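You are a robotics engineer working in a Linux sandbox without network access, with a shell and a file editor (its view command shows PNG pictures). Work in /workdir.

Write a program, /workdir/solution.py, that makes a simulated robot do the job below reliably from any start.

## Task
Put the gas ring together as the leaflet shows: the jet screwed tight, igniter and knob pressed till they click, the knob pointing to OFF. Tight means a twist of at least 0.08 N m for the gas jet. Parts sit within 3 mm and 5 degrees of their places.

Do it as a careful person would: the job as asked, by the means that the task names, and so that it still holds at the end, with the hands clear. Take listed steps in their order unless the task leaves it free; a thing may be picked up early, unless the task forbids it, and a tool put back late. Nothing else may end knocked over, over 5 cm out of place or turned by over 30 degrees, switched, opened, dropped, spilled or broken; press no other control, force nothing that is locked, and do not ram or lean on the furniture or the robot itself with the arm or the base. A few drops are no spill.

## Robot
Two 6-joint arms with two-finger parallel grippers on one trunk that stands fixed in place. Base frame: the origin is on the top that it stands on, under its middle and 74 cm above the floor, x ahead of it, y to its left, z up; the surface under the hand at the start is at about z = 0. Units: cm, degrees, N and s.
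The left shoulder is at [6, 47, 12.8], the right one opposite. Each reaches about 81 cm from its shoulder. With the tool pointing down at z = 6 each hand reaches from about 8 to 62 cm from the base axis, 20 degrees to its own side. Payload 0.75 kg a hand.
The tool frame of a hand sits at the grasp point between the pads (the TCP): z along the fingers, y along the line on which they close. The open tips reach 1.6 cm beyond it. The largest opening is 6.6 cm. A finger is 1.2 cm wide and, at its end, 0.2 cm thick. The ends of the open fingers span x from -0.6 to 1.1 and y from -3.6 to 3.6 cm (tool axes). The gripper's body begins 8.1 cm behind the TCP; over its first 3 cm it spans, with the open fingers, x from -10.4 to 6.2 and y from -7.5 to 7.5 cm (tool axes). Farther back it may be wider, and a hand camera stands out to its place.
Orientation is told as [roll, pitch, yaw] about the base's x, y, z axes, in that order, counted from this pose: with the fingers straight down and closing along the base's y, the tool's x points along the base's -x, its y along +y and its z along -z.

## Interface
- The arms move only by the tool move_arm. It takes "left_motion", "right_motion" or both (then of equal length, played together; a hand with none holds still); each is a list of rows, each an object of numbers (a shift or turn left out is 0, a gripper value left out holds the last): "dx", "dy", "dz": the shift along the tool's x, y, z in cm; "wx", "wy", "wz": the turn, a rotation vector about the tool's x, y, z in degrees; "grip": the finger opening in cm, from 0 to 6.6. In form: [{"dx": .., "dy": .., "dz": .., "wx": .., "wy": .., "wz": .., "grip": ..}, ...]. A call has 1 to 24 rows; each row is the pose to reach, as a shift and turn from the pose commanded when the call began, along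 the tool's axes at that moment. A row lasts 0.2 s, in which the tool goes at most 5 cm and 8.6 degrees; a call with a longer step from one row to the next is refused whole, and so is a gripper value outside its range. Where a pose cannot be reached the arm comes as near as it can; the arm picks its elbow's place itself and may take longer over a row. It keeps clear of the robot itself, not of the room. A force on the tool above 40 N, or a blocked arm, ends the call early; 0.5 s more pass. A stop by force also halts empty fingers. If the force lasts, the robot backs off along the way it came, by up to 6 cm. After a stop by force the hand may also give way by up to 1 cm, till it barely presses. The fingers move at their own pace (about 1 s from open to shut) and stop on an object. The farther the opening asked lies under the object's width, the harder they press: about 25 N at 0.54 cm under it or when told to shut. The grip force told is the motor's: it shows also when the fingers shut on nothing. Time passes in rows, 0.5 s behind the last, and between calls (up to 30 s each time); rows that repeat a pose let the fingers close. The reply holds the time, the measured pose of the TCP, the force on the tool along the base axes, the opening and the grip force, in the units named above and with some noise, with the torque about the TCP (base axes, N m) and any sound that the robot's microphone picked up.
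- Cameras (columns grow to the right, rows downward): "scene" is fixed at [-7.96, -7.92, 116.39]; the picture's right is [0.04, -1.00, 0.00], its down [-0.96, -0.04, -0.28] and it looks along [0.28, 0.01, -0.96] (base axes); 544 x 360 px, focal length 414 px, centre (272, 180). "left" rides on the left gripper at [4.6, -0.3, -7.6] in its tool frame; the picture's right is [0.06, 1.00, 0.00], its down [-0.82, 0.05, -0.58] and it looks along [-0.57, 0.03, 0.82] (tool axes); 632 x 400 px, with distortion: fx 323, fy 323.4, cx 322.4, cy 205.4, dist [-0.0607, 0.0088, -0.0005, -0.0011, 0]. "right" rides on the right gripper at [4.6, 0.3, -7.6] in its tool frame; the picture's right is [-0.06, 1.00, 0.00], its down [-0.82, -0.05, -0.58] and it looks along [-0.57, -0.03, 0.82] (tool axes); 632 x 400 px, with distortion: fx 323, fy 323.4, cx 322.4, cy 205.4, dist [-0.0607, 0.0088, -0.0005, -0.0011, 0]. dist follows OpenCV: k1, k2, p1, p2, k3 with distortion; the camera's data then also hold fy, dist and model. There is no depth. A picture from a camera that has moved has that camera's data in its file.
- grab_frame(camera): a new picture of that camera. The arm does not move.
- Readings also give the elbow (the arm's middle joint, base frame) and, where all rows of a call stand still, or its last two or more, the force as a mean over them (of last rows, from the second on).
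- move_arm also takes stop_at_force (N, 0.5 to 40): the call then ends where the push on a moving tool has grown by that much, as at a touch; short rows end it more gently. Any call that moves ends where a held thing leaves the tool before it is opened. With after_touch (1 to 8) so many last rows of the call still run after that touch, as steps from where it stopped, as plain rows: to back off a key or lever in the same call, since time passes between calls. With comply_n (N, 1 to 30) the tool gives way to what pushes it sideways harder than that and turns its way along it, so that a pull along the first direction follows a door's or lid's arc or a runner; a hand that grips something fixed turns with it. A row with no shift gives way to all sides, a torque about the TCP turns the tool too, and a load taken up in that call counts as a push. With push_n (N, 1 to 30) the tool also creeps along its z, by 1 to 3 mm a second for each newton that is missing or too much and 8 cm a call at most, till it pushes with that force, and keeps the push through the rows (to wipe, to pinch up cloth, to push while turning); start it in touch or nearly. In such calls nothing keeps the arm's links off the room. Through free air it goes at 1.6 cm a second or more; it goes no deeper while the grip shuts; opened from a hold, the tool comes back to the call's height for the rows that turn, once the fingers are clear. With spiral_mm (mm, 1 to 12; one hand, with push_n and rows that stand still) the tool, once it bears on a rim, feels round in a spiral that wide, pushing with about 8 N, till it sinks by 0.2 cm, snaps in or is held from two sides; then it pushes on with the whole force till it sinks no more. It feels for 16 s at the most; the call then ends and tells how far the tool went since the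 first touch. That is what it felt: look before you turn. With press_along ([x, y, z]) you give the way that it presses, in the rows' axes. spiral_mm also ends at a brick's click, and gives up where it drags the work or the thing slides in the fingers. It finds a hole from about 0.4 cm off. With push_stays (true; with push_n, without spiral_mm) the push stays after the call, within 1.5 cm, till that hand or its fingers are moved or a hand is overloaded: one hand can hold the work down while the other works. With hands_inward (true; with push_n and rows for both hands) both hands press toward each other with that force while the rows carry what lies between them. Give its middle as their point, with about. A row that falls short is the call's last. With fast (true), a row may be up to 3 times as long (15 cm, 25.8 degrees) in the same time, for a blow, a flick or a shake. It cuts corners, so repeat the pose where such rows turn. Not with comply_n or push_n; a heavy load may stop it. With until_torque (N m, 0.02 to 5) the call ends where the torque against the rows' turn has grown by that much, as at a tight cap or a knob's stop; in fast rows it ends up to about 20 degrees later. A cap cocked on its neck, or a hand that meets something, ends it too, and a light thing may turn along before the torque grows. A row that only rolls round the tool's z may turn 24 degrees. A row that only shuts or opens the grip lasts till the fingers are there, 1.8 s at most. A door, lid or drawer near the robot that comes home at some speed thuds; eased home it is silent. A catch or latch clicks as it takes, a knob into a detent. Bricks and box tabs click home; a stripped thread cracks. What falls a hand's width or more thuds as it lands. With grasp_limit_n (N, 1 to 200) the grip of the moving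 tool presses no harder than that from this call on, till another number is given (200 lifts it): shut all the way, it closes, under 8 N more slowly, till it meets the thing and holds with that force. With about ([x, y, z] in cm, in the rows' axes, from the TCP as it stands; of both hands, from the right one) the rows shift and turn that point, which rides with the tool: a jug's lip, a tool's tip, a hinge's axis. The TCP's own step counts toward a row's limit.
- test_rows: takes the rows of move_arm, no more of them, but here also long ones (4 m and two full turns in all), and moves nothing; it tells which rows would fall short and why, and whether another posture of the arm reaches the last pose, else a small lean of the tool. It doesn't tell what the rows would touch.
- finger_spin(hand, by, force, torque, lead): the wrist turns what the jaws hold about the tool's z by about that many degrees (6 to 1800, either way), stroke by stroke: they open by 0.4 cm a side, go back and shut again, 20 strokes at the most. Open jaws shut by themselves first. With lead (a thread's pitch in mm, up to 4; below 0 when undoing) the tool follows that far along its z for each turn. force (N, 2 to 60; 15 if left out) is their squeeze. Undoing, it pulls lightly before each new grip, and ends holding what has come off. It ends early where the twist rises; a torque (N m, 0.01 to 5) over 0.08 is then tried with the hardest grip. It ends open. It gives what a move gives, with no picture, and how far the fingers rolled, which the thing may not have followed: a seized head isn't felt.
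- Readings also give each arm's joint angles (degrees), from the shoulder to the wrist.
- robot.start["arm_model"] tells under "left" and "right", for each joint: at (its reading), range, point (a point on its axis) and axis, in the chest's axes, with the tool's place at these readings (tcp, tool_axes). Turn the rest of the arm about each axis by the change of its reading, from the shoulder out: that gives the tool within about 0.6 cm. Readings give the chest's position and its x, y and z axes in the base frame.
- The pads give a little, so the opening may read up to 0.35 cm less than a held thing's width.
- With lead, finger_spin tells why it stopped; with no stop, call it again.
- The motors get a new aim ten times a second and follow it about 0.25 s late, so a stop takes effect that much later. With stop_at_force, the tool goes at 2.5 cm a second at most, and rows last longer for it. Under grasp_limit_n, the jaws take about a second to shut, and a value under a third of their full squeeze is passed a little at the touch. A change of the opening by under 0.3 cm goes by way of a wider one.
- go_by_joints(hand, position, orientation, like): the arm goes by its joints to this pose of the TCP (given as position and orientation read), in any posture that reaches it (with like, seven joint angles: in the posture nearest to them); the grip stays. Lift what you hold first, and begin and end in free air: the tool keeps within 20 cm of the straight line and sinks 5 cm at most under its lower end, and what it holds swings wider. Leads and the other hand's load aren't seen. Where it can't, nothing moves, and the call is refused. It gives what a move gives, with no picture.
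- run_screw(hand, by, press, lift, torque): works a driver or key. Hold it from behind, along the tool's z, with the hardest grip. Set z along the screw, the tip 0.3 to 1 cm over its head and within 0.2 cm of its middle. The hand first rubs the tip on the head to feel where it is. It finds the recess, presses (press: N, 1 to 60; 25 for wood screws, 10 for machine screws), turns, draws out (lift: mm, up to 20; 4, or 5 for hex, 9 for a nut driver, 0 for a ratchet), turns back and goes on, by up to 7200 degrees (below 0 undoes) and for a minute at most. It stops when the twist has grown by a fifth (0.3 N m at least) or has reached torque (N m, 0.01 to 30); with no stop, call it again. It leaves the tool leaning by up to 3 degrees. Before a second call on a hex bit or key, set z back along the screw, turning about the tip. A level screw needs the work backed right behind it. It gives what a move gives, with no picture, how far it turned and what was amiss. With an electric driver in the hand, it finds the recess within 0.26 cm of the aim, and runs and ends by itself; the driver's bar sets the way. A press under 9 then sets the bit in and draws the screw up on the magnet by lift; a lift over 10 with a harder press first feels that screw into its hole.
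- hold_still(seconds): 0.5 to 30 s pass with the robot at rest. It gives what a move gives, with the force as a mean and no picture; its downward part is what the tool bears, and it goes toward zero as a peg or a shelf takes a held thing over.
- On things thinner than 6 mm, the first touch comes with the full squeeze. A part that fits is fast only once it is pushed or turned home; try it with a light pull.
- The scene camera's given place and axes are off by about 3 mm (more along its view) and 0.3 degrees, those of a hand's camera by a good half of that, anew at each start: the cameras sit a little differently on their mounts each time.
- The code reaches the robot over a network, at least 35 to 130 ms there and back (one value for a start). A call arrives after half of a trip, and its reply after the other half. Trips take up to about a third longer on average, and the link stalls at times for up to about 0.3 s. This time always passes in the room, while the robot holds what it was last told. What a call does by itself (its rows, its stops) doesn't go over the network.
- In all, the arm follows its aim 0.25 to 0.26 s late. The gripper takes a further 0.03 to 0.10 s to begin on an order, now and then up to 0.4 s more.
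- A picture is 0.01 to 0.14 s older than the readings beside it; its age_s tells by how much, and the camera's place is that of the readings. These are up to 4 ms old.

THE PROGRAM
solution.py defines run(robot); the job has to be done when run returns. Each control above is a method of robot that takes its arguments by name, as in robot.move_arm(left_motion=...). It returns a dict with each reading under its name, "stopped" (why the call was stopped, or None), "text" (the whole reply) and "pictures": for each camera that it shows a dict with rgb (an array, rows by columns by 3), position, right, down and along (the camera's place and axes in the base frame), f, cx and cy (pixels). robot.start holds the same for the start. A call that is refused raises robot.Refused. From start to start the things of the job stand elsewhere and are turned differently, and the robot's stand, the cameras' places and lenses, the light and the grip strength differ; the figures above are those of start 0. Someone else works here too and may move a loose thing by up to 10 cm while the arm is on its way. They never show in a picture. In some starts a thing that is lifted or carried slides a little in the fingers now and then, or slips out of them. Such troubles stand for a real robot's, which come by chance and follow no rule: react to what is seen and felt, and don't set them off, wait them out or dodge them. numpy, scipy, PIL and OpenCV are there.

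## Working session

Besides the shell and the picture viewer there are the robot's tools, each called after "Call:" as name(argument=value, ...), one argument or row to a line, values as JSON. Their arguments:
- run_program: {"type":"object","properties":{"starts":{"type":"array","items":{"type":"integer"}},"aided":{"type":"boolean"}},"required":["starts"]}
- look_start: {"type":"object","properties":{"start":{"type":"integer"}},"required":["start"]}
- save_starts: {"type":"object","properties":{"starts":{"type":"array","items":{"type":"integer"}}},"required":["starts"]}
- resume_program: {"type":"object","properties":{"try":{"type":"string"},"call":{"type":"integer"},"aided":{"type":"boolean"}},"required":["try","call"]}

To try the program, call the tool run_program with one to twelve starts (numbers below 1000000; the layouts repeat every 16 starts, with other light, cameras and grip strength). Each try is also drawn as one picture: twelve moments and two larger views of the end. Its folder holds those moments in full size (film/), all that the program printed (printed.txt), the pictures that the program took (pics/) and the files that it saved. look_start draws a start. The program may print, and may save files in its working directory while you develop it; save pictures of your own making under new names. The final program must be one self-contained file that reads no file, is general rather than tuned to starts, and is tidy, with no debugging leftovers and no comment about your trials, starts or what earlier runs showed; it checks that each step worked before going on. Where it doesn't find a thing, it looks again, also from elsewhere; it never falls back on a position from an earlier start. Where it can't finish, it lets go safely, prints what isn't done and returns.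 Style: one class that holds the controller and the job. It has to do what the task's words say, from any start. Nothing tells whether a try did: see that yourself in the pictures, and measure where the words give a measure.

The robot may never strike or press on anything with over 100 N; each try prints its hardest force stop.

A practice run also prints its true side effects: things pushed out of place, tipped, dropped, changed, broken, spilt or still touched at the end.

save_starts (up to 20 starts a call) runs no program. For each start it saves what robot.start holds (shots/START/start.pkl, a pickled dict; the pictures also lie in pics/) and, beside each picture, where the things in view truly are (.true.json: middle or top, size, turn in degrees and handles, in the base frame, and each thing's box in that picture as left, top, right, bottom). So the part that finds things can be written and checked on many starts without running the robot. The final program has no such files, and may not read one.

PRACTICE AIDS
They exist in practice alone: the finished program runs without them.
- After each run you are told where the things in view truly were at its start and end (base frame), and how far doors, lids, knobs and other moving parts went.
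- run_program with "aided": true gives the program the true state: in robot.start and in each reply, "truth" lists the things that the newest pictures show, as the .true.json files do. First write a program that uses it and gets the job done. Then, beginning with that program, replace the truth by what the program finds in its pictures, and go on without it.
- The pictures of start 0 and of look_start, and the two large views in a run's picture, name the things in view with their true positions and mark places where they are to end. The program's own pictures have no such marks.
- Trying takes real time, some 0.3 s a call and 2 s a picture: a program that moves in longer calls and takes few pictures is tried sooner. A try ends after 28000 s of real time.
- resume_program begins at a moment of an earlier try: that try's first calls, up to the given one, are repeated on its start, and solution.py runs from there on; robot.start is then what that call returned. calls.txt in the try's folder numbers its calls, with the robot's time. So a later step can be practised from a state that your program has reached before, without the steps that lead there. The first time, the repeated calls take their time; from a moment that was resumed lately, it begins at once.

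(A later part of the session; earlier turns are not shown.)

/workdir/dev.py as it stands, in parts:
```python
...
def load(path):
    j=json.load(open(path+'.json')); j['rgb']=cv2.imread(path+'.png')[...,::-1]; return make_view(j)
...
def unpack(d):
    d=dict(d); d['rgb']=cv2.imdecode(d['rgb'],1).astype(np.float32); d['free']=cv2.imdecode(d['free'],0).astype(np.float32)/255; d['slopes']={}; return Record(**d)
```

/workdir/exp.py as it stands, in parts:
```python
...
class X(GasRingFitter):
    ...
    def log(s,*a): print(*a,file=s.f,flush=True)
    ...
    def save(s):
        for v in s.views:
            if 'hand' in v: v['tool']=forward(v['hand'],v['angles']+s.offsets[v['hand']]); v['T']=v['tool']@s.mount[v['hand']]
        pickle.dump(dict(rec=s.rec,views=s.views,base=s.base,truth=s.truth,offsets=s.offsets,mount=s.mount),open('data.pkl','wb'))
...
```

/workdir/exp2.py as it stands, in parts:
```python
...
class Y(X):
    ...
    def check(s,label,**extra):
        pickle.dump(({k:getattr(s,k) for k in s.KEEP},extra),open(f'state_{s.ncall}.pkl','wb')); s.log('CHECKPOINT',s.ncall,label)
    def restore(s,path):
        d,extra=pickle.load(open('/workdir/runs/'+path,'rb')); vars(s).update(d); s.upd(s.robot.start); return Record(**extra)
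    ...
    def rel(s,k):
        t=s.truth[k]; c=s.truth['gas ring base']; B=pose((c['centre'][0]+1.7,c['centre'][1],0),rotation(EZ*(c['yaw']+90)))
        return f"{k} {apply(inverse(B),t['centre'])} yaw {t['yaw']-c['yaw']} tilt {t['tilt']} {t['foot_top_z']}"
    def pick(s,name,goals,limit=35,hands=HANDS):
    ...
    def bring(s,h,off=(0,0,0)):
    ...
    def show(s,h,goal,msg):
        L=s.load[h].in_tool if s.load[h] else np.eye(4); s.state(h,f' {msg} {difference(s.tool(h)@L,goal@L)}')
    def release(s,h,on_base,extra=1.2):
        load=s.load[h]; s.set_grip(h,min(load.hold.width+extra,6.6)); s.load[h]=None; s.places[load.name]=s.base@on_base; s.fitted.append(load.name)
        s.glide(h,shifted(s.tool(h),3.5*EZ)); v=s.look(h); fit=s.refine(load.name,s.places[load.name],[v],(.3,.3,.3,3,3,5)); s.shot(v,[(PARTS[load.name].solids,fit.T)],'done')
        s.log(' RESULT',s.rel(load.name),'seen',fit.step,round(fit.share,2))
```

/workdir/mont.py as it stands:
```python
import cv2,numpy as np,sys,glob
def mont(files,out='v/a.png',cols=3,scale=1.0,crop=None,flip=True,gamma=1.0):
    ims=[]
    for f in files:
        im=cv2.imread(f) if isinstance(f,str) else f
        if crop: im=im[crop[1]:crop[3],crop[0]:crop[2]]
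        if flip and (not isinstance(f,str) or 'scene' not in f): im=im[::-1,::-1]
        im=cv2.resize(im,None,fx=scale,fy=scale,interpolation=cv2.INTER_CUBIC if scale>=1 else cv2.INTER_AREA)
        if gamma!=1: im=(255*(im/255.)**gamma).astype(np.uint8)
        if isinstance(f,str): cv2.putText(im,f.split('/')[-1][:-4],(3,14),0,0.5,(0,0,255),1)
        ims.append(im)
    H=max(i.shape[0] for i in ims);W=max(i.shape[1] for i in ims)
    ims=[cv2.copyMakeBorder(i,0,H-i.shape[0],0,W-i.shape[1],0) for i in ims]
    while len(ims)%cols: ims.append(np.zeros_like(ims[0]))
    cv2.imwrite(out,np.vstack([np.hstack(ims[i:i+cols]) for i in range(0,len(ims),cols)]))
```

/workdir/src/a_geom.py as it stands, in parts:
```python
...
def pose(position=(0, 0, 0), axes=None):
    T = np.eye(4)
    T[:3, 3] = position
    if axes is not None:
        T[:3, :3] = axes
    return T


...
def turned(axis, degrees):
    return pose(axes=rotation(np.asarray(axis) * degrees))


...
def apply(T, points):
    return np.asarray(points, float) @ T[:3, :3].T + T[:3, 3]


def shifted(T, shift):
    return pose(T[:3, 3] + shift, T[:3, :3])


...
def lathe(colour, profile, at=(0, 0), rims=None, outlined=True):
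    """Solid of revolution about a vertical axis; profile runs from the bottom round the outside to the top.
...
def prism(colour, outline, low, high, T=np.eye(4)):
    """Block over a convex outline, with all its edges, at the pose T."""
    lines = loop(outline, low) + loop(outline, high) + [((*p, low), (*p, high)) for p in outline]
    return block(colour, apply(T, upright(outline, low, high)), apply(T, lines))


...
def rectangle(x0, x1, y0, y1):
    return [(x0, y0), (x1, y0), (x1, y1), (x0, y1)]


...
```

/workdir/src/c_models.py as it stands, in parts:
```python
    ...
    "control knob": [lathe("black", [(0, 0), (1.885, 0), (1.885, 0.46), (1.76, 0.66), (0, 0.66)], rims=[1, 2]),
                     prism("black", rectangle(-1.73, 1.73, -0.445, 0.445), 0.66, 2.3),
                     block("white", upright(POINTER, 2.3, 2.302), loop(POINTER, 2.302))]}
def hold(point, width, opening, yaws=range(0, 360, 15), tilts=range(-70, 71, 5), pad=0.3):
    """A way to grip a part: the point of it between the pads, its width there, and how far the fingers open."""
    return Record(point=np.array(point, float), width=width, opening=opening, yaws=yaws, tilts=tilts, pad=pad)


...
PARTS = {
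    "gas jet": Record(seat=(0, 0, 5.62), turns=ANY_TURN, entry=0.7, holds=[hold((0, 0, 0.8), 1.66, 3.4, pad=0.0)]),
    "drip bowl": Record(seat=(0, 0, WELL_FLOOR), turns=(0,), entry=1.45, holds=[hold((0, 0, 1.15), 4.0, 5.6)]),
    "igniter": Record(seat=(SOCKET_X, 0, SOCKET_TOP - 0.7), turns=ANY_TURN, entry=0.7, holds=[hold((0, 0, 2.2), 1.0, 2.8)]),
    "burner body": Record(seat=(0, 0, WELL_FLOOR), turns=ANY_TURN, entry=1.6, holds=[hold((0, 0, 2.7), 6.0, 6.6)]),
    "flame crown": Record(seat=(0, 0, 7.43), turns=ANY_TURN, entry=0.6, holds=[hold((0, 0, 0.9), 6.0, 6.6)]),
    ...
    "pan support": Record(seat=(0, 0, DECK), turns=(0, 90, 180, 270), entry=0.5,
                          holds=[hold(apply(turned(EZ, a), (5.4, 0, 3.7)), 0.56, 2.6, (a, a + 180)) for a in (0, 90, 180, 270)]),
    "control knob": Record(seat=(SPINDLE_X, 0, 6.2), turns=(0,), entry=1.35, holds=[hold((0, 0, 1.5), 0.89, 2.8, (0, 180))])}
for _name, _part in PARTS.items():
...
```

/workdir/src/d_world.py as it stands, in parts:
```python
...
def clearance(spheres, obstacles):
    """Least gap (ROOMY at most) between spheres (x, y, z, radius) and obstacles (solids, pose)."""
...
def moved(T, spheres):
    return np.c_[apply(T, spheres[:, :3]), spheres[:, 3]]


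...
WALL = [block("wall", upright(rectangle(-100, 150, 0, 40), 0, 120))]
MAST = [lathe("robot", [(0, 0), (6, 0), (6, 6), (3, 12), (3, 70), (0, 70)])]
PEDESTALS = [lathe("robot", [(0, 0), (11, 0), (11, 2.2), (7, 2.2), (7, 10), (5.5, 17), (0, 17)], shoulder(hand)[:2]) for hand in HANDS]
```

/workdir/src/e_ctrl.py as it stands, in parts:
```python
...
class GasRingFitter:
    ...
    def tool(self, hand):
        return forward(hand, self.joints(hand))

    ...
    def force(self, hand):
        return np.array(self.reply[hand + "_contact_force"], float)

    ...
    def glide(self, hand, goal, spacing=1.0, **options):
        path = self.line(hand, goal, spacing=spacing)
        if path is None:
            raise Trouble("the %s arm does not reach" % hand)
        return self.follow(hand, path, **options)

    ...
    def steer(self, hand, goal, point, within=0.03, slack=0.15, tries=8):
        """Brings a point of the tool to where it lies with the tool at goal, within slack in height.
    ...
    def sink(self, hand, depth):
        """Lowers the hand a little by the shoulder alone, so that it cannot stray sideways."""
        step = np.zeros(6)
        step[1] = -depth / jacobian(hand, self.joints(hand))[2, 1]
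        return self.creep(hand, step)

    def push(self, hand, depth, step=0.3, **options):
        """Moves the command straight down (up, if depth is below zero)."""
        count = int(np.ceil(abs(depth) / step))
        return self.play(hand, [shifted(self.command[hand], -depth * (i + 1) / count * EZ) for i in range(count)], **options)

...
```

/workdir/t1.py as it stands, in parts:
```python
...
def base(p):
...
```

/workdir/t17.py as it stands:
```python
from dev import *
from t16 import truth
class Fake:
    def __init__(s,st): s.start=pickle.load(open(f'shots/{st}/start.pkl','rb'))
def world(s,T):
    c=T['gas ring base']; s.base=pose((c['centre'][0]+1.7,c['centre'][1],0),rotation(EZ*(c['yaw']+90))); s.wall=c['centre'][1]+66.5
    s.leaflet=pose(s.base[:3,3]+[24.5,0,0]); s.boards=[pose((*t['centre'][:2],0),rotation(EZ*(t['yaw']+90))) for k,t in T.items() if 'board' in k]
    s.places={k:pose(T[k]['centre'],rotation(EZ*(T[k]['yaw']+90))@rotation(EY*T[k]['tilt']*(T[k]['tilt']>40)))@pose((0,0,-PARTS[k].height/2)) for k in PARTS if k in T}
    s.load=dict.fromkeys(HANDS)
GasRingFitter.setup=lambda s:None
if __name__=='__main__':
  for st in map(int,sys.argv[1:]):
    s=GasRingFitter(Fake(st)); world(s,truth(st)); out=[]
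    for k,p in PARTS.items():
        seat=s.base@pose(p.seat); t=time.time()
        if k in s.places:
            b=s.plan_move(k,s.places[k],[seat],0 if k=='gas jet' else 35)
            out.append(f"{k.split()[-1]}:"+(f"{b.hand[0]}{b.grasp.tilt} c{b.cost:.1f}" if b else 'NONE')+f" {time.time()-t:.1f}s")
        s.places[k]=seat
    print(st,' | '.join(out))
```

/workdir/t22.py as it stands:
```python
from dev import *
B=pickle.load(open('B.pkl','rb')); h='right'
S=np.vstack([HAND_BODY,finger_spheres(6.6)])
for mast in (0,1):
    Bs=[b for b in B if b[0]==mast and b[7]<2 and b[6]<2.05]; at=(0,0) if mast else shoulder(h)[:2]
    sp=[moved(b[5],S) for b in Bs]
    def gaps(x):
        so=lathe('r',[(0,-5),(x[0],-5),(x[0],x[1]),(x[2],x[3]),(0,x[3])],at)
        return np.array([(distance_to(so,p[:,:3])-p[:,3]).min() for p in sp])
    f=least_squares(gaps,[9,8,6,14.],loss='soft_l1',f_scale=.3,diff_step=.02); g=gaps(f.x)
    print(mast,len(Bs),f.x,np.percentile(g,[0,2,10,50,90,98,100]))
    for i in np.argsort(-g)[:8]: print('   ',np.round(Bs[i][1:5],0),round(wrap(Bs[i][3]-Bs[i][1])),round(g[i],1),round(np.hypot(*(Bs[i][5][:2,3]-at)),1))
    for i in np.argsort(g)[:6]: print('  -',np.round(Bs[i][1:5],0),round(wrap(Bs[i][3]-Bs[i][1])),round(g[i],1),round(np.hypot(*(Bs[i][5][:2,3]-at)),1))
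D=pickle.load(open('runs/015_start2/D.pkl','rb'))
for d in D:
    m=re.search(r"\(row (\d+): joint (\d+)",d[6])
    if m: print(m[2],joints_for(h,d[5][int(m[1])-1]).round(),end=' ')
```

```bash
cd /workdir; python - <<'EOF'
import re
s=open('src/d_world.py').read()
s=s.replace('[(0, 0), (6, 0), (6, 6), (3, 12), (3, 70), (0, 70)]','[(0, 0), (6, 0), (6, 12), (5, 16), (5, 70), (0, 70)]')
s=s.replace('[(0, 0), (11, 0), (11, 2.2), (7, 2.2), (7, 10), (5.5, 17), (0, 17)]','[(0, 0), (10.5, 0), (11.8, 4), (11.8, 9), (7, 13), (5.5, 17), (0, 17)]')
open('src/d_world.py','w').write(s)
EOF
cat >> t22.py <<'EOF'
print()
for mast in (0,1):
    g=np.array([clearance(moved(b[5],S),[(MAST+PEDESTALS,np.eye(4))]) for b in B if b[0]==mast and b[7]<2 and b[6]<2.05]); print(np.percentile(g,[0,2,10,50,90,95,98,100]))
EOF
python t22.py | tail -2; python t17.py 0 1 2 3 4 5 6 7 8 9 10 11 12 13 14 15
cat > solution.py <<'EOF'
import sys; sys.path.insert(0,'/workdir')
from exp2 import *
def run(robot):
    s=Y(robot); e=s.restore('010_start2/state_169.pkl')
    try:
        for name in ('burner cover','pan support','control knob'):
            part=PARTS[name]
            h=s.pick(name,[s.base@pose(part.seat)])
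            s.check(name+' picked',h=h)
            goal,on=s.bring(h)
            s.check(name+' above',h=h,goal=goal,on=on)
            s.glide(h,shifted(goal,.1*EZ),spacing=.4); s.show(h,goal,'down'); s.log(s.rel(name))
            n=0
            for i in range(2 if name!='control knob' else 8):
                s.push(h,.3); n+=1; s.show(h,goal,'pushed'); s.log(s.rel(name))
                if 'snap' in s.reply['text'] or s.force(h)[2]>22: break
            s.push(h,-.3*n); s.show(h,goal,'relieved')
            s.release(h,on)
            s.check(name+' done')
    finally: s.save()
EOF
```

```text
[-3.02 -2.65 -2.33 -1.08 -0.36 -0.25 -0.14 -0.03]
[-6.67 -6.08 -5.56 -4.02 -2.32 -1.97 -1.69 -0.69]
0 jet:NONE 0.0s | bowl:r0 c0.1 0.2s | body:r0 c0.0 0.1s | crown:r5 c0.6 0.5s | cover:r0 c0.6 0.6s | support:l-10 c0.2 0.0s | knob:NONE 0.1s
1 jet:NONE 0.0s | bowl:r0 c0.2 0.2s | body:r0 c0.0 0.1s | crown:r0 c0.5 0.4s | cover:r0 c0.8 1.0s | support:l-5 c0.1 0.0s | knob:NONE 0.1s
2 jet:l0 c0.8 0.1s | bowl:r-15 c1.0 0.3s | igniter:l0 c0.0 0.1s | body:r-15 c0.5 0.2s | crown:r-15 c0.9 0.3s | cover:r15 c1.7 0.6s | support:l0 c0.1 0.1s | knob:l5 c0.5 0.1s
3 bowl:r0 c0.2 0.3s | igniter:NONE 0.1s | body:r-5 c0.0 0.1s | crown:r-5 c0.6 0.6s | cover:r10 c1.2 0.8s | support:l0 c0.0 0.0s | knob:l-5 c0.5 0.1s
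4 jet:NONE 0.0s | bowl:r0 c0.2 0.2s | body:r0 c0.0 0.1s | crown:r0 c0.2 0.2s | cover:r15 c1.3 0.9s | support:l-10 c0.2 0.1s | knob:l10 c0.6 0.0s
5 jet:l0 c1.1 0.1s | bowl:r-15 c1.2 0.3s | body:r-15 c0.5 0.2s | crown:r-15 c1.1 0.4s | cover:r-15 c1.3 0.4s | support:l0 c0.0 0.0s | knob:l0 c0.3 0.0s
6 jet:r0 c0.9 0.1s | bowl:r0 c0.2 0.3s | igniter:l-15 c0.5 0.2s | body:r0 c0.0 0.1s | crown:r10 c1.3 0.8s | cover:r0 c0.7 0.7s | support:l-10 c0.2 0.1s | knob:l15 c0.8 0.0s
7 jet:NONE 0.1s | bowl:r-5 c0.7 0.4s | body:r-10 c0.2 0.1s | crown:r-10 c0.9 0.5s | cover:r-10 c1.0 1.2s | support:l0 c0.0 0.0s | knob:l0 c0.2 0.0s
8 jet:NONE 0.0s | bowl:r0 c0.1 0.2s | body:r5 c0.0 0.1s | crown:r0 c0.5 0.4s | cover:r0 c0.6 0.6s | support:l0 c0.1 0.1s | knob:l0 c0.4 0.0s
9 bowl:r0 c0.2 0.3s | body:r0 c0.0 0.1s | crown:r0 c0.5 0.5s | cover:r15 c1.1 0.8s | support:l-10 c0.2 0.1s | knob:l10 c0.5 0.0s
10 jet:l0 c0.8 0.1s | bowl:r15 c1.1 0.3s | body:r-15 c0.5 0.2s | crown:r-15 c0.8 0.4s | cover:r-15 c1.6 0.5s | support:l0 c0.0 0.0s | knob:NONE 0.1s
11 bowl:r0 c0.3 0.4s | body:r0 c0.0 0.1s | crown:r0 c0.7 0.5s | cover:r10 c1.1 0.9s | support:l-10 c0.2 0.1s | knob:l-5 c0.5 0.1s
12 jet:l0 c2.3 0.1s | bowl:r0 c0.3 0.3s | body:r-5 c0.0 0.2s | crown:r-5 c0.6 0.6s | cover:r20 c1.8 0.9s | support:l0 c0.1 0.0s | knob:l0 c0.2 0.0s
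13 jet:NONE 0.1s | bowl:r-25 c1.8 0.2s | igniter:l0 c0.0 0.1s | body:r25 c1.6 0.2s | crown:r25 c2.5 0.4s | cover:l-5 c0.8 0.8s | support:l0 c0.0 0.0s | knob:l0 c0.3 0.0s
14 jet:NONE 0.0s | bowl:r0 c0.4 0.4s | body:r0 c0.0 0.1s | crown:r0 c0.7 0.6s | cover:r0 c0.7 0.6s | support:l-10 c0.2 0.1s | knob:l15 c0.7 0.0s
15 jet:l0 c0.8 0.1s | bowl:r-20 c1.5 0.2s | igniter:NONE 0.1s | body:l-25 c1.3 0.3s | crown:l-20 c1.6 0.6s | cover:r-20 c2.1 0.3s | support:l0 c0.0 0.0s | knob:l0 c0.4 0.0s
```

Call:
resume_program(
  try="010_start2",
  call=169,
  aided=true,
)

```text
start 2: the program ran to its end; ended at 480 s after 102 calls; force stops 0; side effects: none; picture: runs/016_start2/film.png
truly, at the start (base frame, cm): gas ring base middle [35.0, 4.0, 3.8], turned -90.0 degrees; drip bowl middle [48.7, -36.3, 1.9], turned 149.0 degrees; burner body middle [28.7, -31.5, 2.7], turned -65.0 degrees; flame crown middle [19.1, -21.1, 1.3], turned 148.0 degrees; burner cover middle [22.0, -40.8, 0.7], turned -102.0 degrees; pan support middle [34.4, 39.1, 3.4], turned 126.0 degrees; gas jet middle [15.7, 24.0, 0.9], turned -134.0 degrees; igniter middle [30.8, 19.3, 1.7], turned -6.0 degrees; control knob middle [17.4, 13.1, 1.2], turned 66.0 degrees; blue board middle [37.1, -28.2, 0.5], turned -72.0 degrees; leaflet middle [60.5, 4.0, 13.3], turned -90.0 degrees; blue board middle [33.9, 34.4, 1.0], turned -106.0 degrees
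truly, at the end (base frame, cm): gas ring base middle [35.0, 4.0, 3.8], turned -90.0 degrees; drip bowl middle [36.8, 3.9, 5.5], turned -94.0 degrees; burner body middle [36.7, 4.0, 6.3], turned -76.0 degrees; flame crown middle [36.8, 3.9, 8.1], turned -121.0 degrees; burner cover middle [36.8, 3.8, 8.8], turned 150.0 degrees; pan support middle [36.6, 17.6, 6.1], turned -90.0 degrees; igniter middle [33.0, 4.0, 6.4], turned 48.0 degrees; control knob middle [24.2, 4.0, 7.4], turned -86.0 degrees; blue board middle [37.1, -28.2, 0.5], turned -72.0 degrees; leaflet middle [60.5, 4.0, 13.3], turned -90.0 degrees; blue board middle [32.8, 39.5, 1.0], turned -101.0 degrees
```

```bash
cd /workdir; d=$(ls -d runs/* | tail -1); echo $d; cat $d/log.txt; ls $d
```

```text
runs/016_start2
PICK burner cover right yaw 30 tilt 15 cost 1.6688232861900052
 seen 0.37966580683642254 [-0.72 -0.15 -0.01  0.    0.   -0.  ] [0.01 0.01 0.02 0.3  0.3  5.  ] 0.84
#176  down [ 0.07 -0.14  0.09 -0.12 -0.09  0.29] F [ 0.5 -0.9  2.1] w 6.58 0.0
#177  down [ 0.06 -0.04 -0.04  0.17 -0.02  0.22] F [0.2 0.8 2.1] w 6.58 0.1
#178  shut [-0.04  0.04  0.05 -0.17  0.02 -0.12] F [0.3 0.1 4.6] w 5.9 32.7
#179  lifted [ 0.15  0.1   0.12 -0.03 -0.35 -0.08] F [-0.1  0.1 -4. ] w 5.9 33.2
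 inhand [ 0.02 -0.05  0.04 -0.04  0.09  0.  ] [0.01 0.01 0.02 0.79 0.84 1.91] 0.99 0
CHECKPOINT 180 burner cover picked
 load [-0.01  0.   -0.    0.12  0.21  0.05] 0.50/38 0.72/73 0.00/0 0.98/49 0.00/0 0.00/0 0.00/0 base [ 0.08 -0.08 -0.02  0.52  0.29 -0.47] 
  off [-0.15  0.08  2.   -0.83  0.28  0.33] burner cover [-0.1  0.  10.7] yaw 240.0 tilt 1 [9.9, 11.5]
#184  glided [-0.09 -0.1   0.89 -0.75  0.26  0.12] F [ 5.5  6.4 -1.5] w 5.9 33.0
#192  steered True 9 [ 0.   -0.04  1.43  0.04  0.01  0.07] F [ 0.8  0.7 -0.5] w 5.9 32.7
 load [-0.   -0.    0.01 -0.07  2.19 -0.03] 0.54/41 0.70/67 0.00/0 0.98/47 0.00/0 0.00/0 0.00/0 base [ 0.08 -0.08 -0.01  0.55  0.44 -0.45] 
  off [ 0.02 -0.03  1.43 -0.73 -0.3  -0.  ] burner cover [ 0.1 -0.1 10.1] yaw 240.0 tilt 0 [9.4, 10.8]
#201  steered False 8 [ 0.11  0.12  0.97 -0.5  -0.13 -0.1 ] F [ 4.   7.2 -0.2] w 5.9 32.8
CHECKPOINT 201 burner cover above
#202  down [-0.03 -0.    0.11 -0.17  0.06  0.18] F [4.4 6.3 0.7] w 5.9 33.3
burner cover [ 0.1 -0.1  8.8] yaw 240.0 tilt 1 [8.1, 9.6]
#203  pushed [-0.    0.04  0.09  0.02 -0.04  0.15] F [2.8 3.5 3.7] w 5.9 32.6
burner cover [0.2 0.  8.8] yaw 240.0 tilt 0 [8.1, 9.5]
#204  pushed [-0.01  0.05  0.08  0.32 -0.16  0.12] F [1.8 3.  4.4] w 5.9 33.2
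burner cover [0.1 0.  8.8] yaw 240.0 tilt 0 [8.1, 9.5]
#205  relieved [-0.05 -0.09  0.11  0.13  0.05  0.18] F [-0.1  1.  -1.6] w 5.9 32.9
 RESULT burner cover [ 0.1 -0.2  8.8] yaw 240.0 tilt 0 [8.1, 9.5] seen [ 0.11 -0.23  0.11 -0.08  0.37 -0.  ] 0.43
CHECKPOINT 208 burner cover done
PICK pan support left yaw 450 tilt 0 cost 0.07459276297958098
 seen 0.4241363264149354 [-0.44 -0.21  0.11 -0.08 -0.23  0.03] [0.01 0.01 0.01 0.07 0.07 0.04] 0.9
#216  down [ 0.09 -0.04  0.06 -0.03 -0.19 -0.02] F [-0.5  0.   2.2] w 2.55 0.0
#217  down [-0.03 -0.   -0.04  0.04  0.09 -0.02] F [ 0.7 -0.1  1. ] w 2.55 0.1
#218  shut [ 0.05 -0.03  0.05 -0.04 -0.08  0.02] F [ 1.4 -0.7  2.5] w 0.58 32.8
#219  lifted [ 0.18 -0.04  0.43 -0.13 -0.83  0.48] F [ 0.8 -0.1 -7.1] w 0.59 33.4
 inhand [ 0.18 -0.02  0.01 -0.28 10.28 -0.08] [0.   0.   0.01 0.05 0.07 0.03] 0.88 11
CHECKPOINT 220 pan support picked
 load [ 0.11 -0.05 -0.    0.14  0.85 -1.11] 0.08/16 0.50/23 0.00/0 0.56/46 0.17/1 0.00/0 0.00/0 0.00/0 base [ 0.11 -0.05  0.01 -0.06  0.06  0.35] 
  off [ 0.15  0.35  2.35  7.28 -0.81 -0.7 ] pan support [ 0.7 11.6  8.4] yaw -8.0 tilt 120 [-1.1, 17.8]
#224  glided [ 0.01 -0.99  3.19 -2.14 -1.93 -1.21] F [ 4.6 -7.6 11.8] w 0.23 33.0
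#230  steered True 7 [ 0.01  0.03  1.26 -0.45  0.25 -0.07] F [ 2.3 -1.3 -4.9] w 0.06 33.0
 load [ 0.08  0.02 -0.09  0.18 -3.92  0.4 ] 0.10/19 0.33/13 0.00/0 0.51/33 0.00/0 0.00/0 0.00/0 0.00/0 base [ 0.12 -0.04  0.03  0.05 -0.07  0.48] 
  off [-0.03  0.21  1.04  2.62  0.35 -0.69] pan support [ 0.1 13.7  7.5] yaw 0.0 tilt 132 [-0.8, 15.8]
#239  steered True 8 [0.04 0.04 0.63 2.69 0.48 0.15] F [ 2.6 -2.  -3. ] w 0.04 32.8
CHECKPOINT 239 pan support above
#240  down [-0.25 -0.4  -0.04  0.   -0.06 -0.18] F [ 2.9 -4.6  0. ] w 0.04 33.2
pan support [-0.1 13.9  7. ] yaw -1.0 tilt 139 [-0.6, 14.6]
#241  pushed [-0.17 -0.48 -0.04 -0.4  -0.21  0.12] F [ 1.4 -4.9  1.4] w 0.04 33.0
pan support [-0.1 13.8  7. ] yaw -1.0 tilt 140 [-0.6, 14.6]
#242  pushed [-0.1  -0.53 -0.08 -0.61 -0.37  0.31] F [ 2.5 -4.8  2.5] w 0.04 32.9
pan support [-0.1 13.8  7. ] yaw 0.0 tilt 140 [-0.6, 14.5]
#243  relieved [-0.28 -0.39 -0.14 -0.3  -0.13 -0.11] F [ 2.1 -3.2 -1.8] w 0.04 33.0
 RESULT pan support [-0.1 13.6  6.1] yaw 0.0 tilt 149 [-0.4, 12.6] seen [ 0.03  0.05 -0.04  0.16 -0.56  1.16] 0.08
CHECKPOINT 246 pan support done
PICK control knob left yaw 0 tilt 5 cost 0.5193661894464894
 seen 0.5918944705247942 [-0.29 -0.01 -0.01 -0.01  0.12 -0.27] [0.01 0.01 0.04 0.23 0.26 0.49] 0.86
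#251  down [-0.1  -0.03  0.04 -0.18  0.06  0.27] F [ 0.1 -0.9  1. ] w 2.83 0.0
#252  down [ 0.01  0.05 -0.06 -0.04 -0.27 -0.29] F [-0.5  0.5  0.9] w 2.83 0.1
#253  shut [-0.09 -0.16  0.08 -0.26  0.1   0.48] F [-0.4  0.   5.1] w 1.29 33.3
#254  lifted [-0.01 -0.03  0.15 -0.42  0.03  0.08] F [ 0.1 -0.6 -2.5] w 1.29 33.1
 inhand [ 0.12 -0.18 -0.07 -0.19 -6.25 -0.12] [0.02 0.   0.03 0.24 0.9  0.37] 0.87 0
CHECKPOINT 255 control knob picked
 load [-0.03  0.01  0.07  1.14  3.1  -5.02] 0.82/113 0.94/51 0.00/0 0.11/1 0.95/18 0.73/11 0.00/0 0.29/9 0.00/0 base [ 0.07  0.01  0.07  0.13 -0.32  0.08] 
  off [ 0.06 -0.01  3.34 -0.19  3.28  4.96] control knob [-12.4   0.   10.6] yaw 6.0 tilt 6 [9.2, 12.0]
#260  glided [ 0.07 -0.02  2.16 -0.01 -0.18 -0.06] F [-0.5 -0.2  0.1] w 1.29 32.9
#261  steered True 2 [-0.02  0.01  1.96  0.13 -0.   -0.06] F [-0.5 -0.3  1.3] w 1.29 33.1
 load [-0.01  0.    0.02  0.07  0.46 -0.22] 0.87/116 0.94/50 0.00/0 0.11/1 0.81/13 1.00/11 0.50/2 0.36/10 0.00/0 base [ 0.04  0.03  0.06  0.11 -0.38  0.09] 
  off [ 0.04 -0.07  1.99  0.19  0.46  0.04] control knob [-12.5  -0.1   9.3] yaw 1.0 tilt 3 [8.0, 10.6]
#263  steered True 1 [ 0.02 -0.02  1.55  0.47  0.57  0.14] F [-0.2  0.7  0.2] w 1.29 33.3
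CHECKPOINT 263 control knob above
#264  down [ 0.1  -0.1   1.17 -0.55 -0.08  0.02] F [-0.7  3.9 17.6] w 1.29 32.6
control knob [-12.4  -0.2   8.5] yaw 3.0 tilt 4 [7.1, 9.9]
#265  pushed [ 0.11 -0.08  1.14 -0.79 -0.24 -0.05] F [-0.5  6.2 21.1] w 1.29 32.9
control knob [-12.4  -0.2   8.5] yaw 3.0 tilt 5 [7.1, 9.9]
#266  pushed [ 0.19 -0.07  1.07 -0.93 -0.42 -0.12] F [-1.7  6.7 21.7] w 1.29 32.5
control knob [-12.4  -0.2   8.4] yaw 2.0 tilt 7 [6.9, 9.9]
    #267 t=476.5 ['heard: snap']
#267  pushed [ 0.09  0.05  0.   -0.28 -0.15 -0.53] F [-1.9  5.7 15.7] w 1.25 33.2
control knob [-12.5   0.    7.4] yaw 4.0 tilt 1 [6.1, 8.7]
#268  relieved [ 0.08  0.05  0.   -0.18 -0.17 -0.54] F [-0.2  1.2  0.9] w 1.25 33.1
 RESULT control knob [-12.5   0.    7.4] yaw 4.0 tilt 0 [6.2, 8.6] seen [ 0.05 -0.02  0.07  0.17 -1.52  3.8 ] 0.94
CHECKPOINT 271 control knob done
calls.txt
data.pkl
film
film.png
log.txt
o172_hover.jpg
o180_held.jpg
o183_bring.jpg
o193_bring.jpg
o208_done.jpg
o212_hover.jpg
o220_held.jpg
o223_bring.jpg
o231_bring.jpg
o246_done.jpg
o249_hover.jpg
o255_held.jpg
o259_bring.jpg
o262_bring.jpg
o271_done.jpg
pics
printed.txt
solution.py
state_180.pkl
state_201.pkl
state_208.pkl
state_220.pkl
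state_239.pkl
state_246.pkl
state_255.pkl
state_263.pkl
state_271.pkl
```

```bash
cd /workdir; cat > t23.py <<'EOF'
from dev import *
d=pickle.load(open('runs/016_start2/data.pkl','rb')); V={v['call']:unpack(v) for v in d['views']}
def crop(c,box,k=3):
    im=(255*(V[c].rgb[...,::-1]/255)**.6).astype(np.uint8)[::-1,::-1][box[1]:box[3],box[0]:box[2]]; return cv2.resize(im,(450,450),interpolation=cv2.INTER_CUBIC)[::-1,::-1]
mont([crop(249,(210,130,410,330)),crop(255,(190,100,430,340)),crop(262,(190,100,430,340)),crop(271,(210,130,410,330)),crop(212,(116,0,516,400)),crop(220,(116,0,516,400))],'v/a.png',3)
EOF
python t23.py
```

```text
(no output)
```

View /workdir/v/a.png

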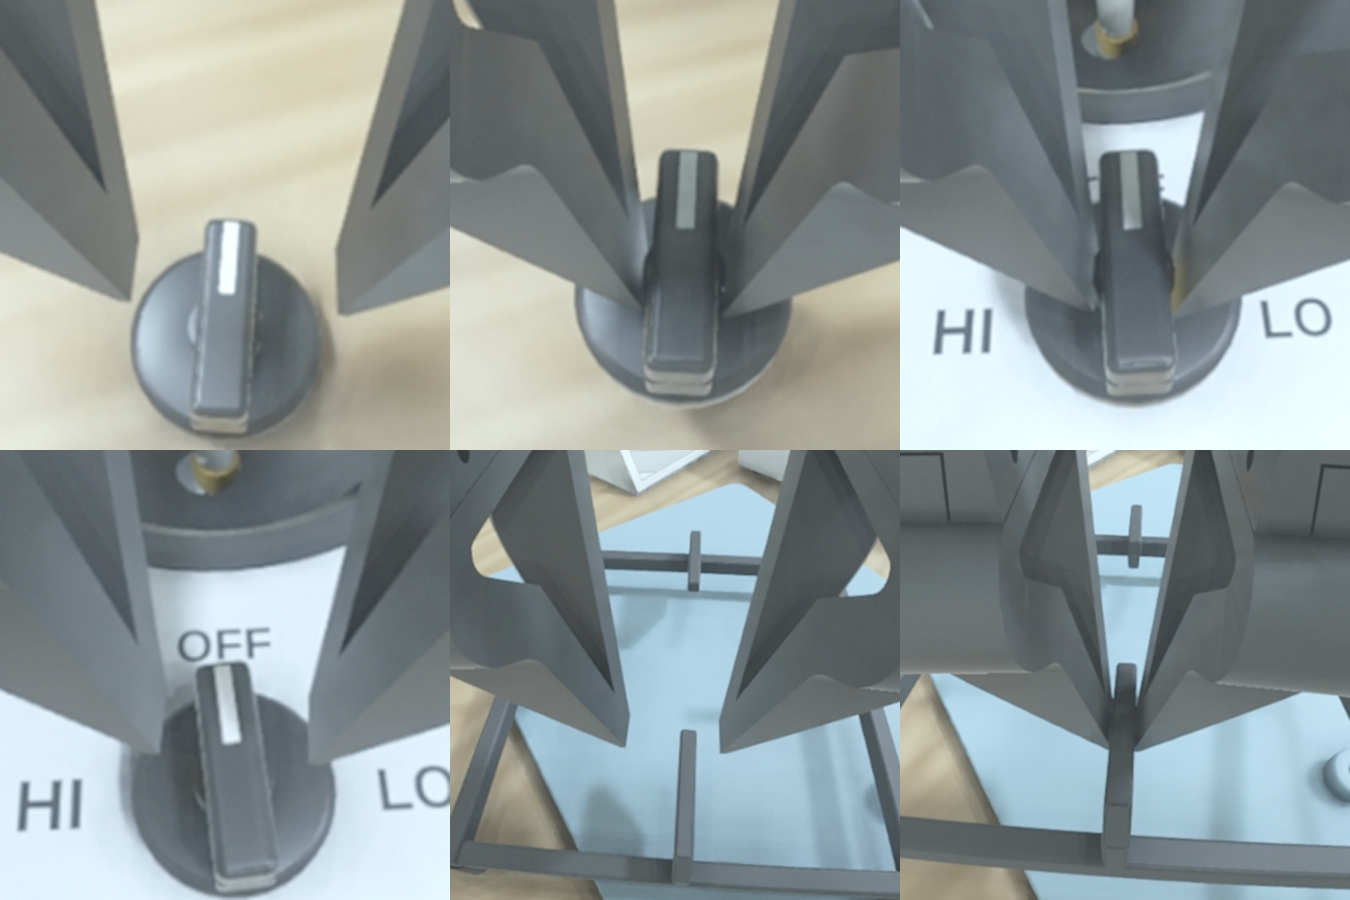

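```bash
cd /workdir; python - <<'EOF'
s=open('src/c_models.py').read()
s=s.replace("holds=[hold(apply(turned(EZ, a), (5.4, 0, 3.7)), 0.56, 2.6, (a, a + 180)) for a in (0, 90, 180, 270)]),",
"holds=[hold(apply(turned(EZ, a), (6.2, 0, 3.55)), 4.77, 6.2, (a + 90, a + 270), range(-15, 16, 5), 0.35)\n                                 for a in (0, 90, 180, 270)]),")
s=s.replace("holds=[hold((0, 0, 1.5), 0.89, 2.8, (0, 180))])}","holds=[hold((0, 0, 2.35), 0.89, 2.8, (0, 180), range(-20, 21, 5))])}")
s=s.replace("""                     prism("black", rectangle(-1.73""","""                     lathe("black", [(0, 0.66), (0.7, 0.66), (0.7, 1.55), (0, 1.55)], rims=[], outlined=False),
                     prism("black", rectangle(-1.73""")
open('src/c_models.py','w').write(s)
EOF
cat > solution.py <<'EOF'
import sys; sys.path.insert(0,'/workdir')
from exp2 import *
def run(robot):
    s=Y(robot); e=s.restore('016_start2/state_208.pkl')
    try:
        for name in ('pan support','control knob'):
            part=PARTS[name]
            h=s.pick(name,[s.base@pose(part.seat)])
            s.check(name+' picked',h=h)
            goal,on=s.bring(h)
            s.check(name+' above',h=h,goal=goal,on=on)
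            s.glide(h,shifted(goal,.1*EZ),spacing=.4); s.show(h,goal,'down'); s.log(s.rel(name))
            n=0
            for i in range(2 if name!='control knob' else 8):
                s.push(h,.3); n+=1; s.show(h,goal,'pushed'); s.log(s.rel(name))
                if 'snap' in s.reply['text'] or s.force(h)[2]>22: break
            s.push(h,-.3*n); s.show(h,goal,'relieved')
            s.release(h,on,.7)
            s.log(s.rel('burner cover'))
            s.check(name+' done')
    finally: s.save()
EOF
```

```text
(no output)
```

Call:
resume_program(
  try="016_start2",
  call=208,
  aided=true,
)

```text
start 2: the program ran to its end; ended at 488 s after 78 calls; force stops 0; side effects: none; picture: runs/017_start2/film.png
truly, at the start (base frame, cm): gas ring base middle [35.0, 4.0, 3.8], turned -90.0 degrees; drip bowl middle [48.7, -36.3, 1.9], turned 149.0 degrees; burner body middle [28.7, -31.5, 2.7], turned -65.0 degrees; flame crown middle [19.1, -21.1, 1.3], turned 148.0 degrees; burner cover middle [22.0, -40.8, 0.7], turned -102.0 degrees; pan support middle [34.4, 39.1, 3.4], turned 126.0 degrees; gas jet middle [15.7, 24.0, 0.9], turned -134.0 degrees; igniter middle [30.8, 19.3, 1.7], turned -6.0 degrees; control knob middle [17.4, 13.1, 1.2], turned 66.0 degrees; blue board middle [37.1, -28.2, 0.5], turned -72.0 degrees; leaflet middle [60.5, 4.0, 13.3], turned -90.0 degrees; blue board middle [33.9, 34.4, 1.0], turned -106.0 degrees
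truly, at the end (base frame, cm): gas ring base middle [35.0, 4.0, 3.8], turned -90.0 degrees; drip bowl middle [36.8, 3.9, 5.5], turned -94.0 degrees; burner cover middle [36.8, 3.8, 8.8], turned 150.0 degrees; pan support middle [36.7, 3.9, 8.4], turned 90.0 degrees; control knob middle [24.2, 4.0, 7.5], turned -90.0 degrees; blue board middle [37.1, -28.2, 0.5], turned -72.0 degrees; blue board middle [33.9, 34.4, 1.0], turned -106.0 degrees; leaflet middle [60.5, 4.0, 13.3], turned -90.0 degrees
```

```bash
cd /workdir; d=$(ls -d runs/* | tail -1); echo $d; cat $d/log.txt; ls $d/*.jpg
```

```text
runs/017_start2
PICK pan support left yaw 90 tilt 0 cost 1.085555336765769
 seen 0.6257259690324514 [-0.43 -0.16  0.07  0.02 -0.24  0.07] [0.01 0.01 0.01 0.07 0.11 0.05] 0.95
#216  down [ 0.08 -0.02  0.05  0.08 -0.25 -0.13] F [0.2 0.7 2. ] w 6.17 0.1
#217  down [ 0.    0.04 -0.08  0.21 -0.05  0.27] F [ 0.1 -0.6  0.8] w 6.17 0.0
#218  shut [ 0.05 -0.03  0.12 -0.16 -0.03 -0.37] F [ 2.3 -0.2  2.7] w 4.68 33.1
#219  lifted [ 0.25 -0.04  0.47 -0.47 -1.1  -0.3 ] F [ 1.1 -0.5 -8.5] w 4.72 33.0
 inhand [ 0.1   0.02 -0.01 -0.31 -1.02  0.01] [0.01 0.01 0.01 0.21 0.07 0.05] 0.99 0
CHECKPOINT 220 pan support picked
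 load [ 0.    0.    0.   -0.01  0.07  0.05] 0.71/102 0.66/64 0.00/0 0.61/41 0.41/21 0.00/0 0.00/0 0.45/27 base [ 0.1   0.02  0.02  0.65  0.14 -0.57] 
  off [-0.23  0.09  1.98  0.05  0.25  0.28] pan support [-0.1 -0.1 10.2] yaw 180.0 tilt 1 [7.7, 12.7]
#224  glided [-0.13  0.01  0.93  0.26  0.41 -0.19] F [ 0.9 -0.2 -4.6] w 4.68 32.7
#232  steered True 9 [ 0.03 -0.05  1.15 -0.36 -0.04  0.12] F [ 2.8 -4.3 -5.9] w 4.68 32.4
 load [ 0.    0.   -0.01  0.03  0.   -0.  ] 0.70/101 0.59/51 0.00/0 0.45/30 0.37/19 0.00/0 0.00/0 0.53/31 base [ 0.1  -0.02  0.03  0.53  0.14 -0.59] 
  off [ 0.03 -0.1   1.18 -0.19 -0.03  0.11] pan support [ 0.1 -0.3  9.4] yaw 179.0 tilt 0 [7.0, 11.8]
#241  steered True 8 [ 0.03  0.03  0.62 -0.    0.68  0.17] F [ 1.3 -0.2 -4.2] w 4.67 32.0
CHECKPOINT 241 pan support above
#242  down [-0.06  0.15  0.35 -0.    0.37  0.4 ] F [ 0.  -0.7  3.5] w 4.67 32.4
pan support [ 0.1 -0.1  8.6] yaw 180.0 tilt 0 [6.3, 11.0]
#243  pushed [-0.07  0.16  0.08 -0.11  0.18  0.43] F [ 0.9 -1.6  1.5] w 4.67 32.2
pan support [ 0.  -0.1  8.4] yaw 180.0 tilt 0 [6.0, 10.7]
#244  pushed [-0.06  0.16  0.08 -0.11  0.18  0.43] F [0.  1.4 6.2] w 4.67 32.5
pan support [ 0.  -0.1  8.4] yaw 180.0 tilt 0 [6.0, 10.7]
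#245  relieved [-0.07  0.16  0.08 -0.11  0.18  0.43] F [ 0.2  1.4 -5.2] w 4.67 32.3
 RESULT pan support [ 0.  -0.1  8.4] yaw 180.0 tilt 0 [6.0, 10.7] seen [ 0.06 -0.01  0.18  0.1  -0.05  0.01] 0.71
burner cover [ 0.1 -0.2  8.8] yaw 240.0 tilt 0 [8.1, 9.5]
CHECKPOINT 248 pan support done
PICK control knob left yaw 180 tilt -5 cost 0.38305469760537175
 seen 0.5998122518553908 [-0.28 -0.05 -0.05 -0.02  0.01 -0.46] [0.01 0.01 0.04 0.23 0.26 0.39] 0.8
#255  down [ 0.08 -0.17  0.1  -0.44 -0.34 -0.09] F [-0.4 -0.5  1.7] w 2.78 0.1
#258  down [-0.01  0.05 -0.12  0.07  0.18 -0.08] F [ 0.2 -2.8 -1.3] w 2.78 0.1
#259  shut [-0.04  0.03  0.03  0.34 -0.06  0.1 ] F [ 1.1 -3.   0.9] w 0.86 33.2
#260  lifted [ 0.04  0.02  0.16 -0.2  -0.24  0.08] F [ 0.  -0.2 -1.7] w 0.86 32.9
 inhand [-0.02 -0.02  0.06 -0.02  0.3  -0.09] [0.01 0.01 0.03 0.22 0.46 0.28] 0.82 1
CHECKPOINT 261 control knob picked
 load [ 0.01  0.01 -0.05 -0.22 -0.48  0.02] 0.81/113 0.98/63 0.00/0 0.00/0 0.00/0 0.00/0 0.00/0 0.00/0 0.47/8 base [ 0.02  0.02 -0.06 -0.12 -0.05  0.1 ] 
  off [ 0.02 -0.05  3.6   0.05  0.3  -0.03] control knob [-12.5  -0.1  10.9] yaw 0.0 tilt 0 [9.7, 12.1]
#266  glided [-0.02 -0.02  2.4  -0.1   0.21  0.19] F [ 0.6 -0.4  0.9] w 0.86 33.3
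#271  steered True 6 [ 0.04 -0.01  2.06  0.07 -0.2   0.01] F [ 1.4 -2.2 -1.7] w 0.86 33.0
 load [-0.01 -0.   -0.04 -0.02 -0.38  0.01] 0.82/113 0.98/56 0.00/0 0.00/0 0.00/0 0.00/0 0.00/0 0.00/0 0.58/19 base [ 0.01  0.03 -0.05 -0.11 -0.07  0.1 ] 
  off [ 0.02 -0.09  2.11  0.05  0.06 -0.12] control knob [-12.5  -0.1   9.4] yaw 0.0 tilt 1 [8.2, 10.6]
#279  steered True 7 [-0.    0.01  1.54  0.65  0.44 -0.21] F [ 0.8 -0.1  0.3] w 0.86 33.1
CHECKPOINT 279 control knob above
#280  down [ 0.06 -0.19  1.29 -0.99 -0.35  0.17] F [-2.1  1.4 15.3] w 0.87 33.4
control knob [-12.4  -0.2   8.6] yaw 0.0 tilt 2 [7.3, 9.9]
#281  pushed [ 0.07 -0.22  1.22 -1.19 -0.43  0.2 ] F [-1.8  4.4 20.8] w 0.88 32.6
control knob [-12.5  -0.2   8.5] yaw 0.0 tilt 3 [7.2, 9.9]
#282  pushed [ 0.1  -0.24  1.15 -1.3  -0.53  0.21] F [-2.1  4.6 23. ] w 0.89 33.3
control knob [-12.5  -0.2   8.5] yaw 0.0 tilt 4 [7.2, 9.8]
#283  relieved [ 0.09 -0.19  1.13 -1.2  -0.53  0.21] F [-0.8  4.1 14.2] w 0.89 32.9
 RESULT control knob [-12.5   0.    7.5] yaw 0.0 tilt 0 [6.3, 8.7] seen [-0.03  0.06  0.11 -0.46  0.47 -0.08] 0.79
burner cover [ 0.1 -0.2  8.8] yaw 240.0 tilt 0 [8.1, 9.5]
CHECKPOINT 286 control knob done
runs/017_start2/o212_hover.jpg
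runs/017_start2/o220_held.jpg
runs/017_start2/o223_bring.jpg
runs/017_start2/o233_bring.jpg
runs/017_start2/o248_done.jpg
runs/017_start2/o251_hover.jpg
runs/017_start2/o261_held.jpg
runs/017_start2/o265_bring.jpg
runs/017_start2/o272_bring.jpg
runs/017_start2/o286_done.jpg
```

```bash
cd /workdir
cat > solution.py <<'EOF'
import sys; sys.path.insert(0,'/workdir')
from exp2 import *
def run(robot):
    s=Y(robot); e=s.restore('017_start2/state_279.pkl'); h=e.h; goal=e.goal; name='control knob'; pt=s.load[h].in_tool[:3,3]
    def err(): return apply(s.tool(h),pt)-apply(goal,pt)
    try:
        for trial,off in enumerate([(0,0),(0,0),(0,0),(0,0),(.12,0),(-.12,0),(0,.12),(0,-.12),(.2,0),(-.2,0),(0,.2),(0,-.2)]):
            n=s.ncall
            if trial:
                s.glide(h,shifted(goal,2.6*EZ))
            ok=s.steer(h,shifted(goal,(*off,1.75)),pt,.05,.2)
            out=[f'{off} {ok} {s.ncall-n} {err()}']
            for i in range(7):
                s.sink(h,.25); out.append(f'{err()} {s.force(h)[2]:.0f}')
                if err()[2]<.85 or s.force(h)[2]>9: break
            s.log(' | '.join(out),s.rel(name)[12:])
            for i in range(8):
                s.sink(h,-.5)
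                if err()[2]>1.6: break
    finally: s.save()
EOF
```

```text
(no output)
```

Call:
resume_program(
  try="017_start2",
  call=279,
  aided=true,
)

```text
start 2: the program crashed; ended at 478 s after 1 calls; force stops 1, the hardest at 51 N; side effects: none; picture: runs/018_start2/film.png
truly, at the start (base frame, cm): gas ring base middle [35.0, 4.0, 3.8], turned -90.0 degrees; drip bowl middle [48.7, -36.3, 1.9], turned 149.0 degrees; burner body middle [28.7, -31.5, 2.7], turned -65.0 degrees; flame crown middle [19.1, -21.1, 1.3], turned 148.0 degrees; burner cover middle [22.0, -40.8, 0.7], turned -102.0 degrees; pan support middle [34.4, 39.1, 3.4], turned 126.0 degrees; gas jet middle [15.7, 24.0, 0.9], turned -134.0 degrees; igniter middle [30.8, 19.3, 1.7], turned -6.0 degrees; control knob middle [17.4, 13.1, 1.2], turned 66.0 degrees; blue board middle [37.1, -28.2, 0.5], turned -72.0 degrees; leaflet middle [60.5, 4.0, 13.3], turned -90.0 degrees; blue board middle [33.9, 34.4, 1.0], turned -106.0 degrees
truly, at the end (base frame, cm): gas ring base middle [35.0, 4.0, 3.8], turned -90.0 degrees; drip bowl middle [36.8, 3.9, 5.5], turned -94.0 degrees; flame crown middle [36.8, 3.9, 8.1], turned -121.0 degrees; burner cover middle [36.8, 3.8, 8.8], turned 150.0 degrees; pan support middle [36.7, 3.9, 8.4], turned 90.0 degrees; blue board middle [33.9, 34.4, 1.0], turned -106.0 degrees; blue board middle [37.1, -28.2, 0.5], turned -72.0 degrees; leaflet middle [60.5, 4.0, 13.3], turned -90.0 degrees
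Traceback (most recent call last):
  File "solution.py", line 11, in run
    ok=s.steer(h,shifted(goal,(*off,1.75)),pt,.05,.2)
  File "/tmp/_all_1000.py", line 795, in steer
    if not self.creep(hand, step):
           ~~~~~~~~~~^^^^^^^^^^^^
  File "/workdir/exp2.py", line 43, in creep
    q=s.motor_angles(h); ok=super().creep(h,step)
                            ~~~~~~~~~~~~~^^^^^^^^
  File "/tmp/_all_1000.py", line 782, in creep
    return self.play(hand, [forward(hand, between) for between in np.linspace(commanded, aim, count + 1)[1:]])
           ~~~~~~~~~^^^^^^^^^^^^^^^^^^^^^^^^^^^^^^^^^^^^^^^^^^^^^^^^^^^^^^^^^^^^^^^^^^^^^^^^^^^^^^^^^^^^^^^^^^
  File "/workdir/exp.py", line 16, in play
    ok=super().play(h,*a,**k)
  File "/tmp/_all_1000.py", line 696, in play
    reply = self.note(self.robot.move_arm(**{hand + "_motion": rows}, **options))
                      ~~~~~~~~~~~~~~~~~~~^^^^^^^^^^^^^^^^^^^^^^^^^^^^^^^^^^^^^^^
Refused: the rows must be a list of 1 to 24 entries
```

```bash
cd /workdir; d=$(ls -d runs/* | tail -1); echo $d; cat $d/log.txt
```

```text
runs/018_start2
```

```bash
cd /workdir; tail -12 runs/017_start2/calls.txt | cut -c1-200; echo; tail -5 runs/018_start2/calls.txt | cut -c1-200; diff <(cut -c1-200 runs/017_start2/calls.txt) <(cut -c1-200 runs/018_start2/calls.txt) | head -30
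```

```text
275 478.5 s move_arm
276 479.3 s move_arm
277 480.1 s move_arm
278 480.9 s move_arm
279 481.7 s move_arm
280 483.1 s move_arm
281 484.1 s move_arm
282 484.9 s move_arm
283 485.9 s move_arm
284 486.9 s move_arm
285 488.3 s move_arm
286 488.4 s grab_frame

275 474.1 s move_arm
276 474.9 s move_arm
277 475.7 s move_arm
278 476.6 s move_arm
279 477.4 s move_arm
262,286c262,279
< 262 467.4 s move_arm
< 263 469.2 s move_arm
< 264 470.2 s move_arm
< 265 470.3 s grab_frame
< 266 471.6 s move_arm
< 267 472.4 s move_arm
< 268 473.2 s move_arm
< 269 474.0 s move_arm
< 270 474.8 s move_arm
< 271 475.6 s move_arm
< 272 475.7 s grab_frame
< 273 476.9 s move_arm
< 274 477.7 s move_arm
< 275 478.5 s move_arm
< 276 479.3 s move_arm
< 277 480.1 s move_arm
< 278 480.9 s move_arm
< 279 481.7 s move_arm
< 280 483.1 s move_arm
< 281 484.1 s move_arm
< 282 484.9 s move_arm
< 283 485.9 s move_arm
< 284 486.9 s move_arm
< 285 488.3 s move_arm
< 286 488.4 s grab_frame
---
> 262 462.8 s move_arm
> 263 464.6 s move_arm
> 264 465.6 s move_arm
```

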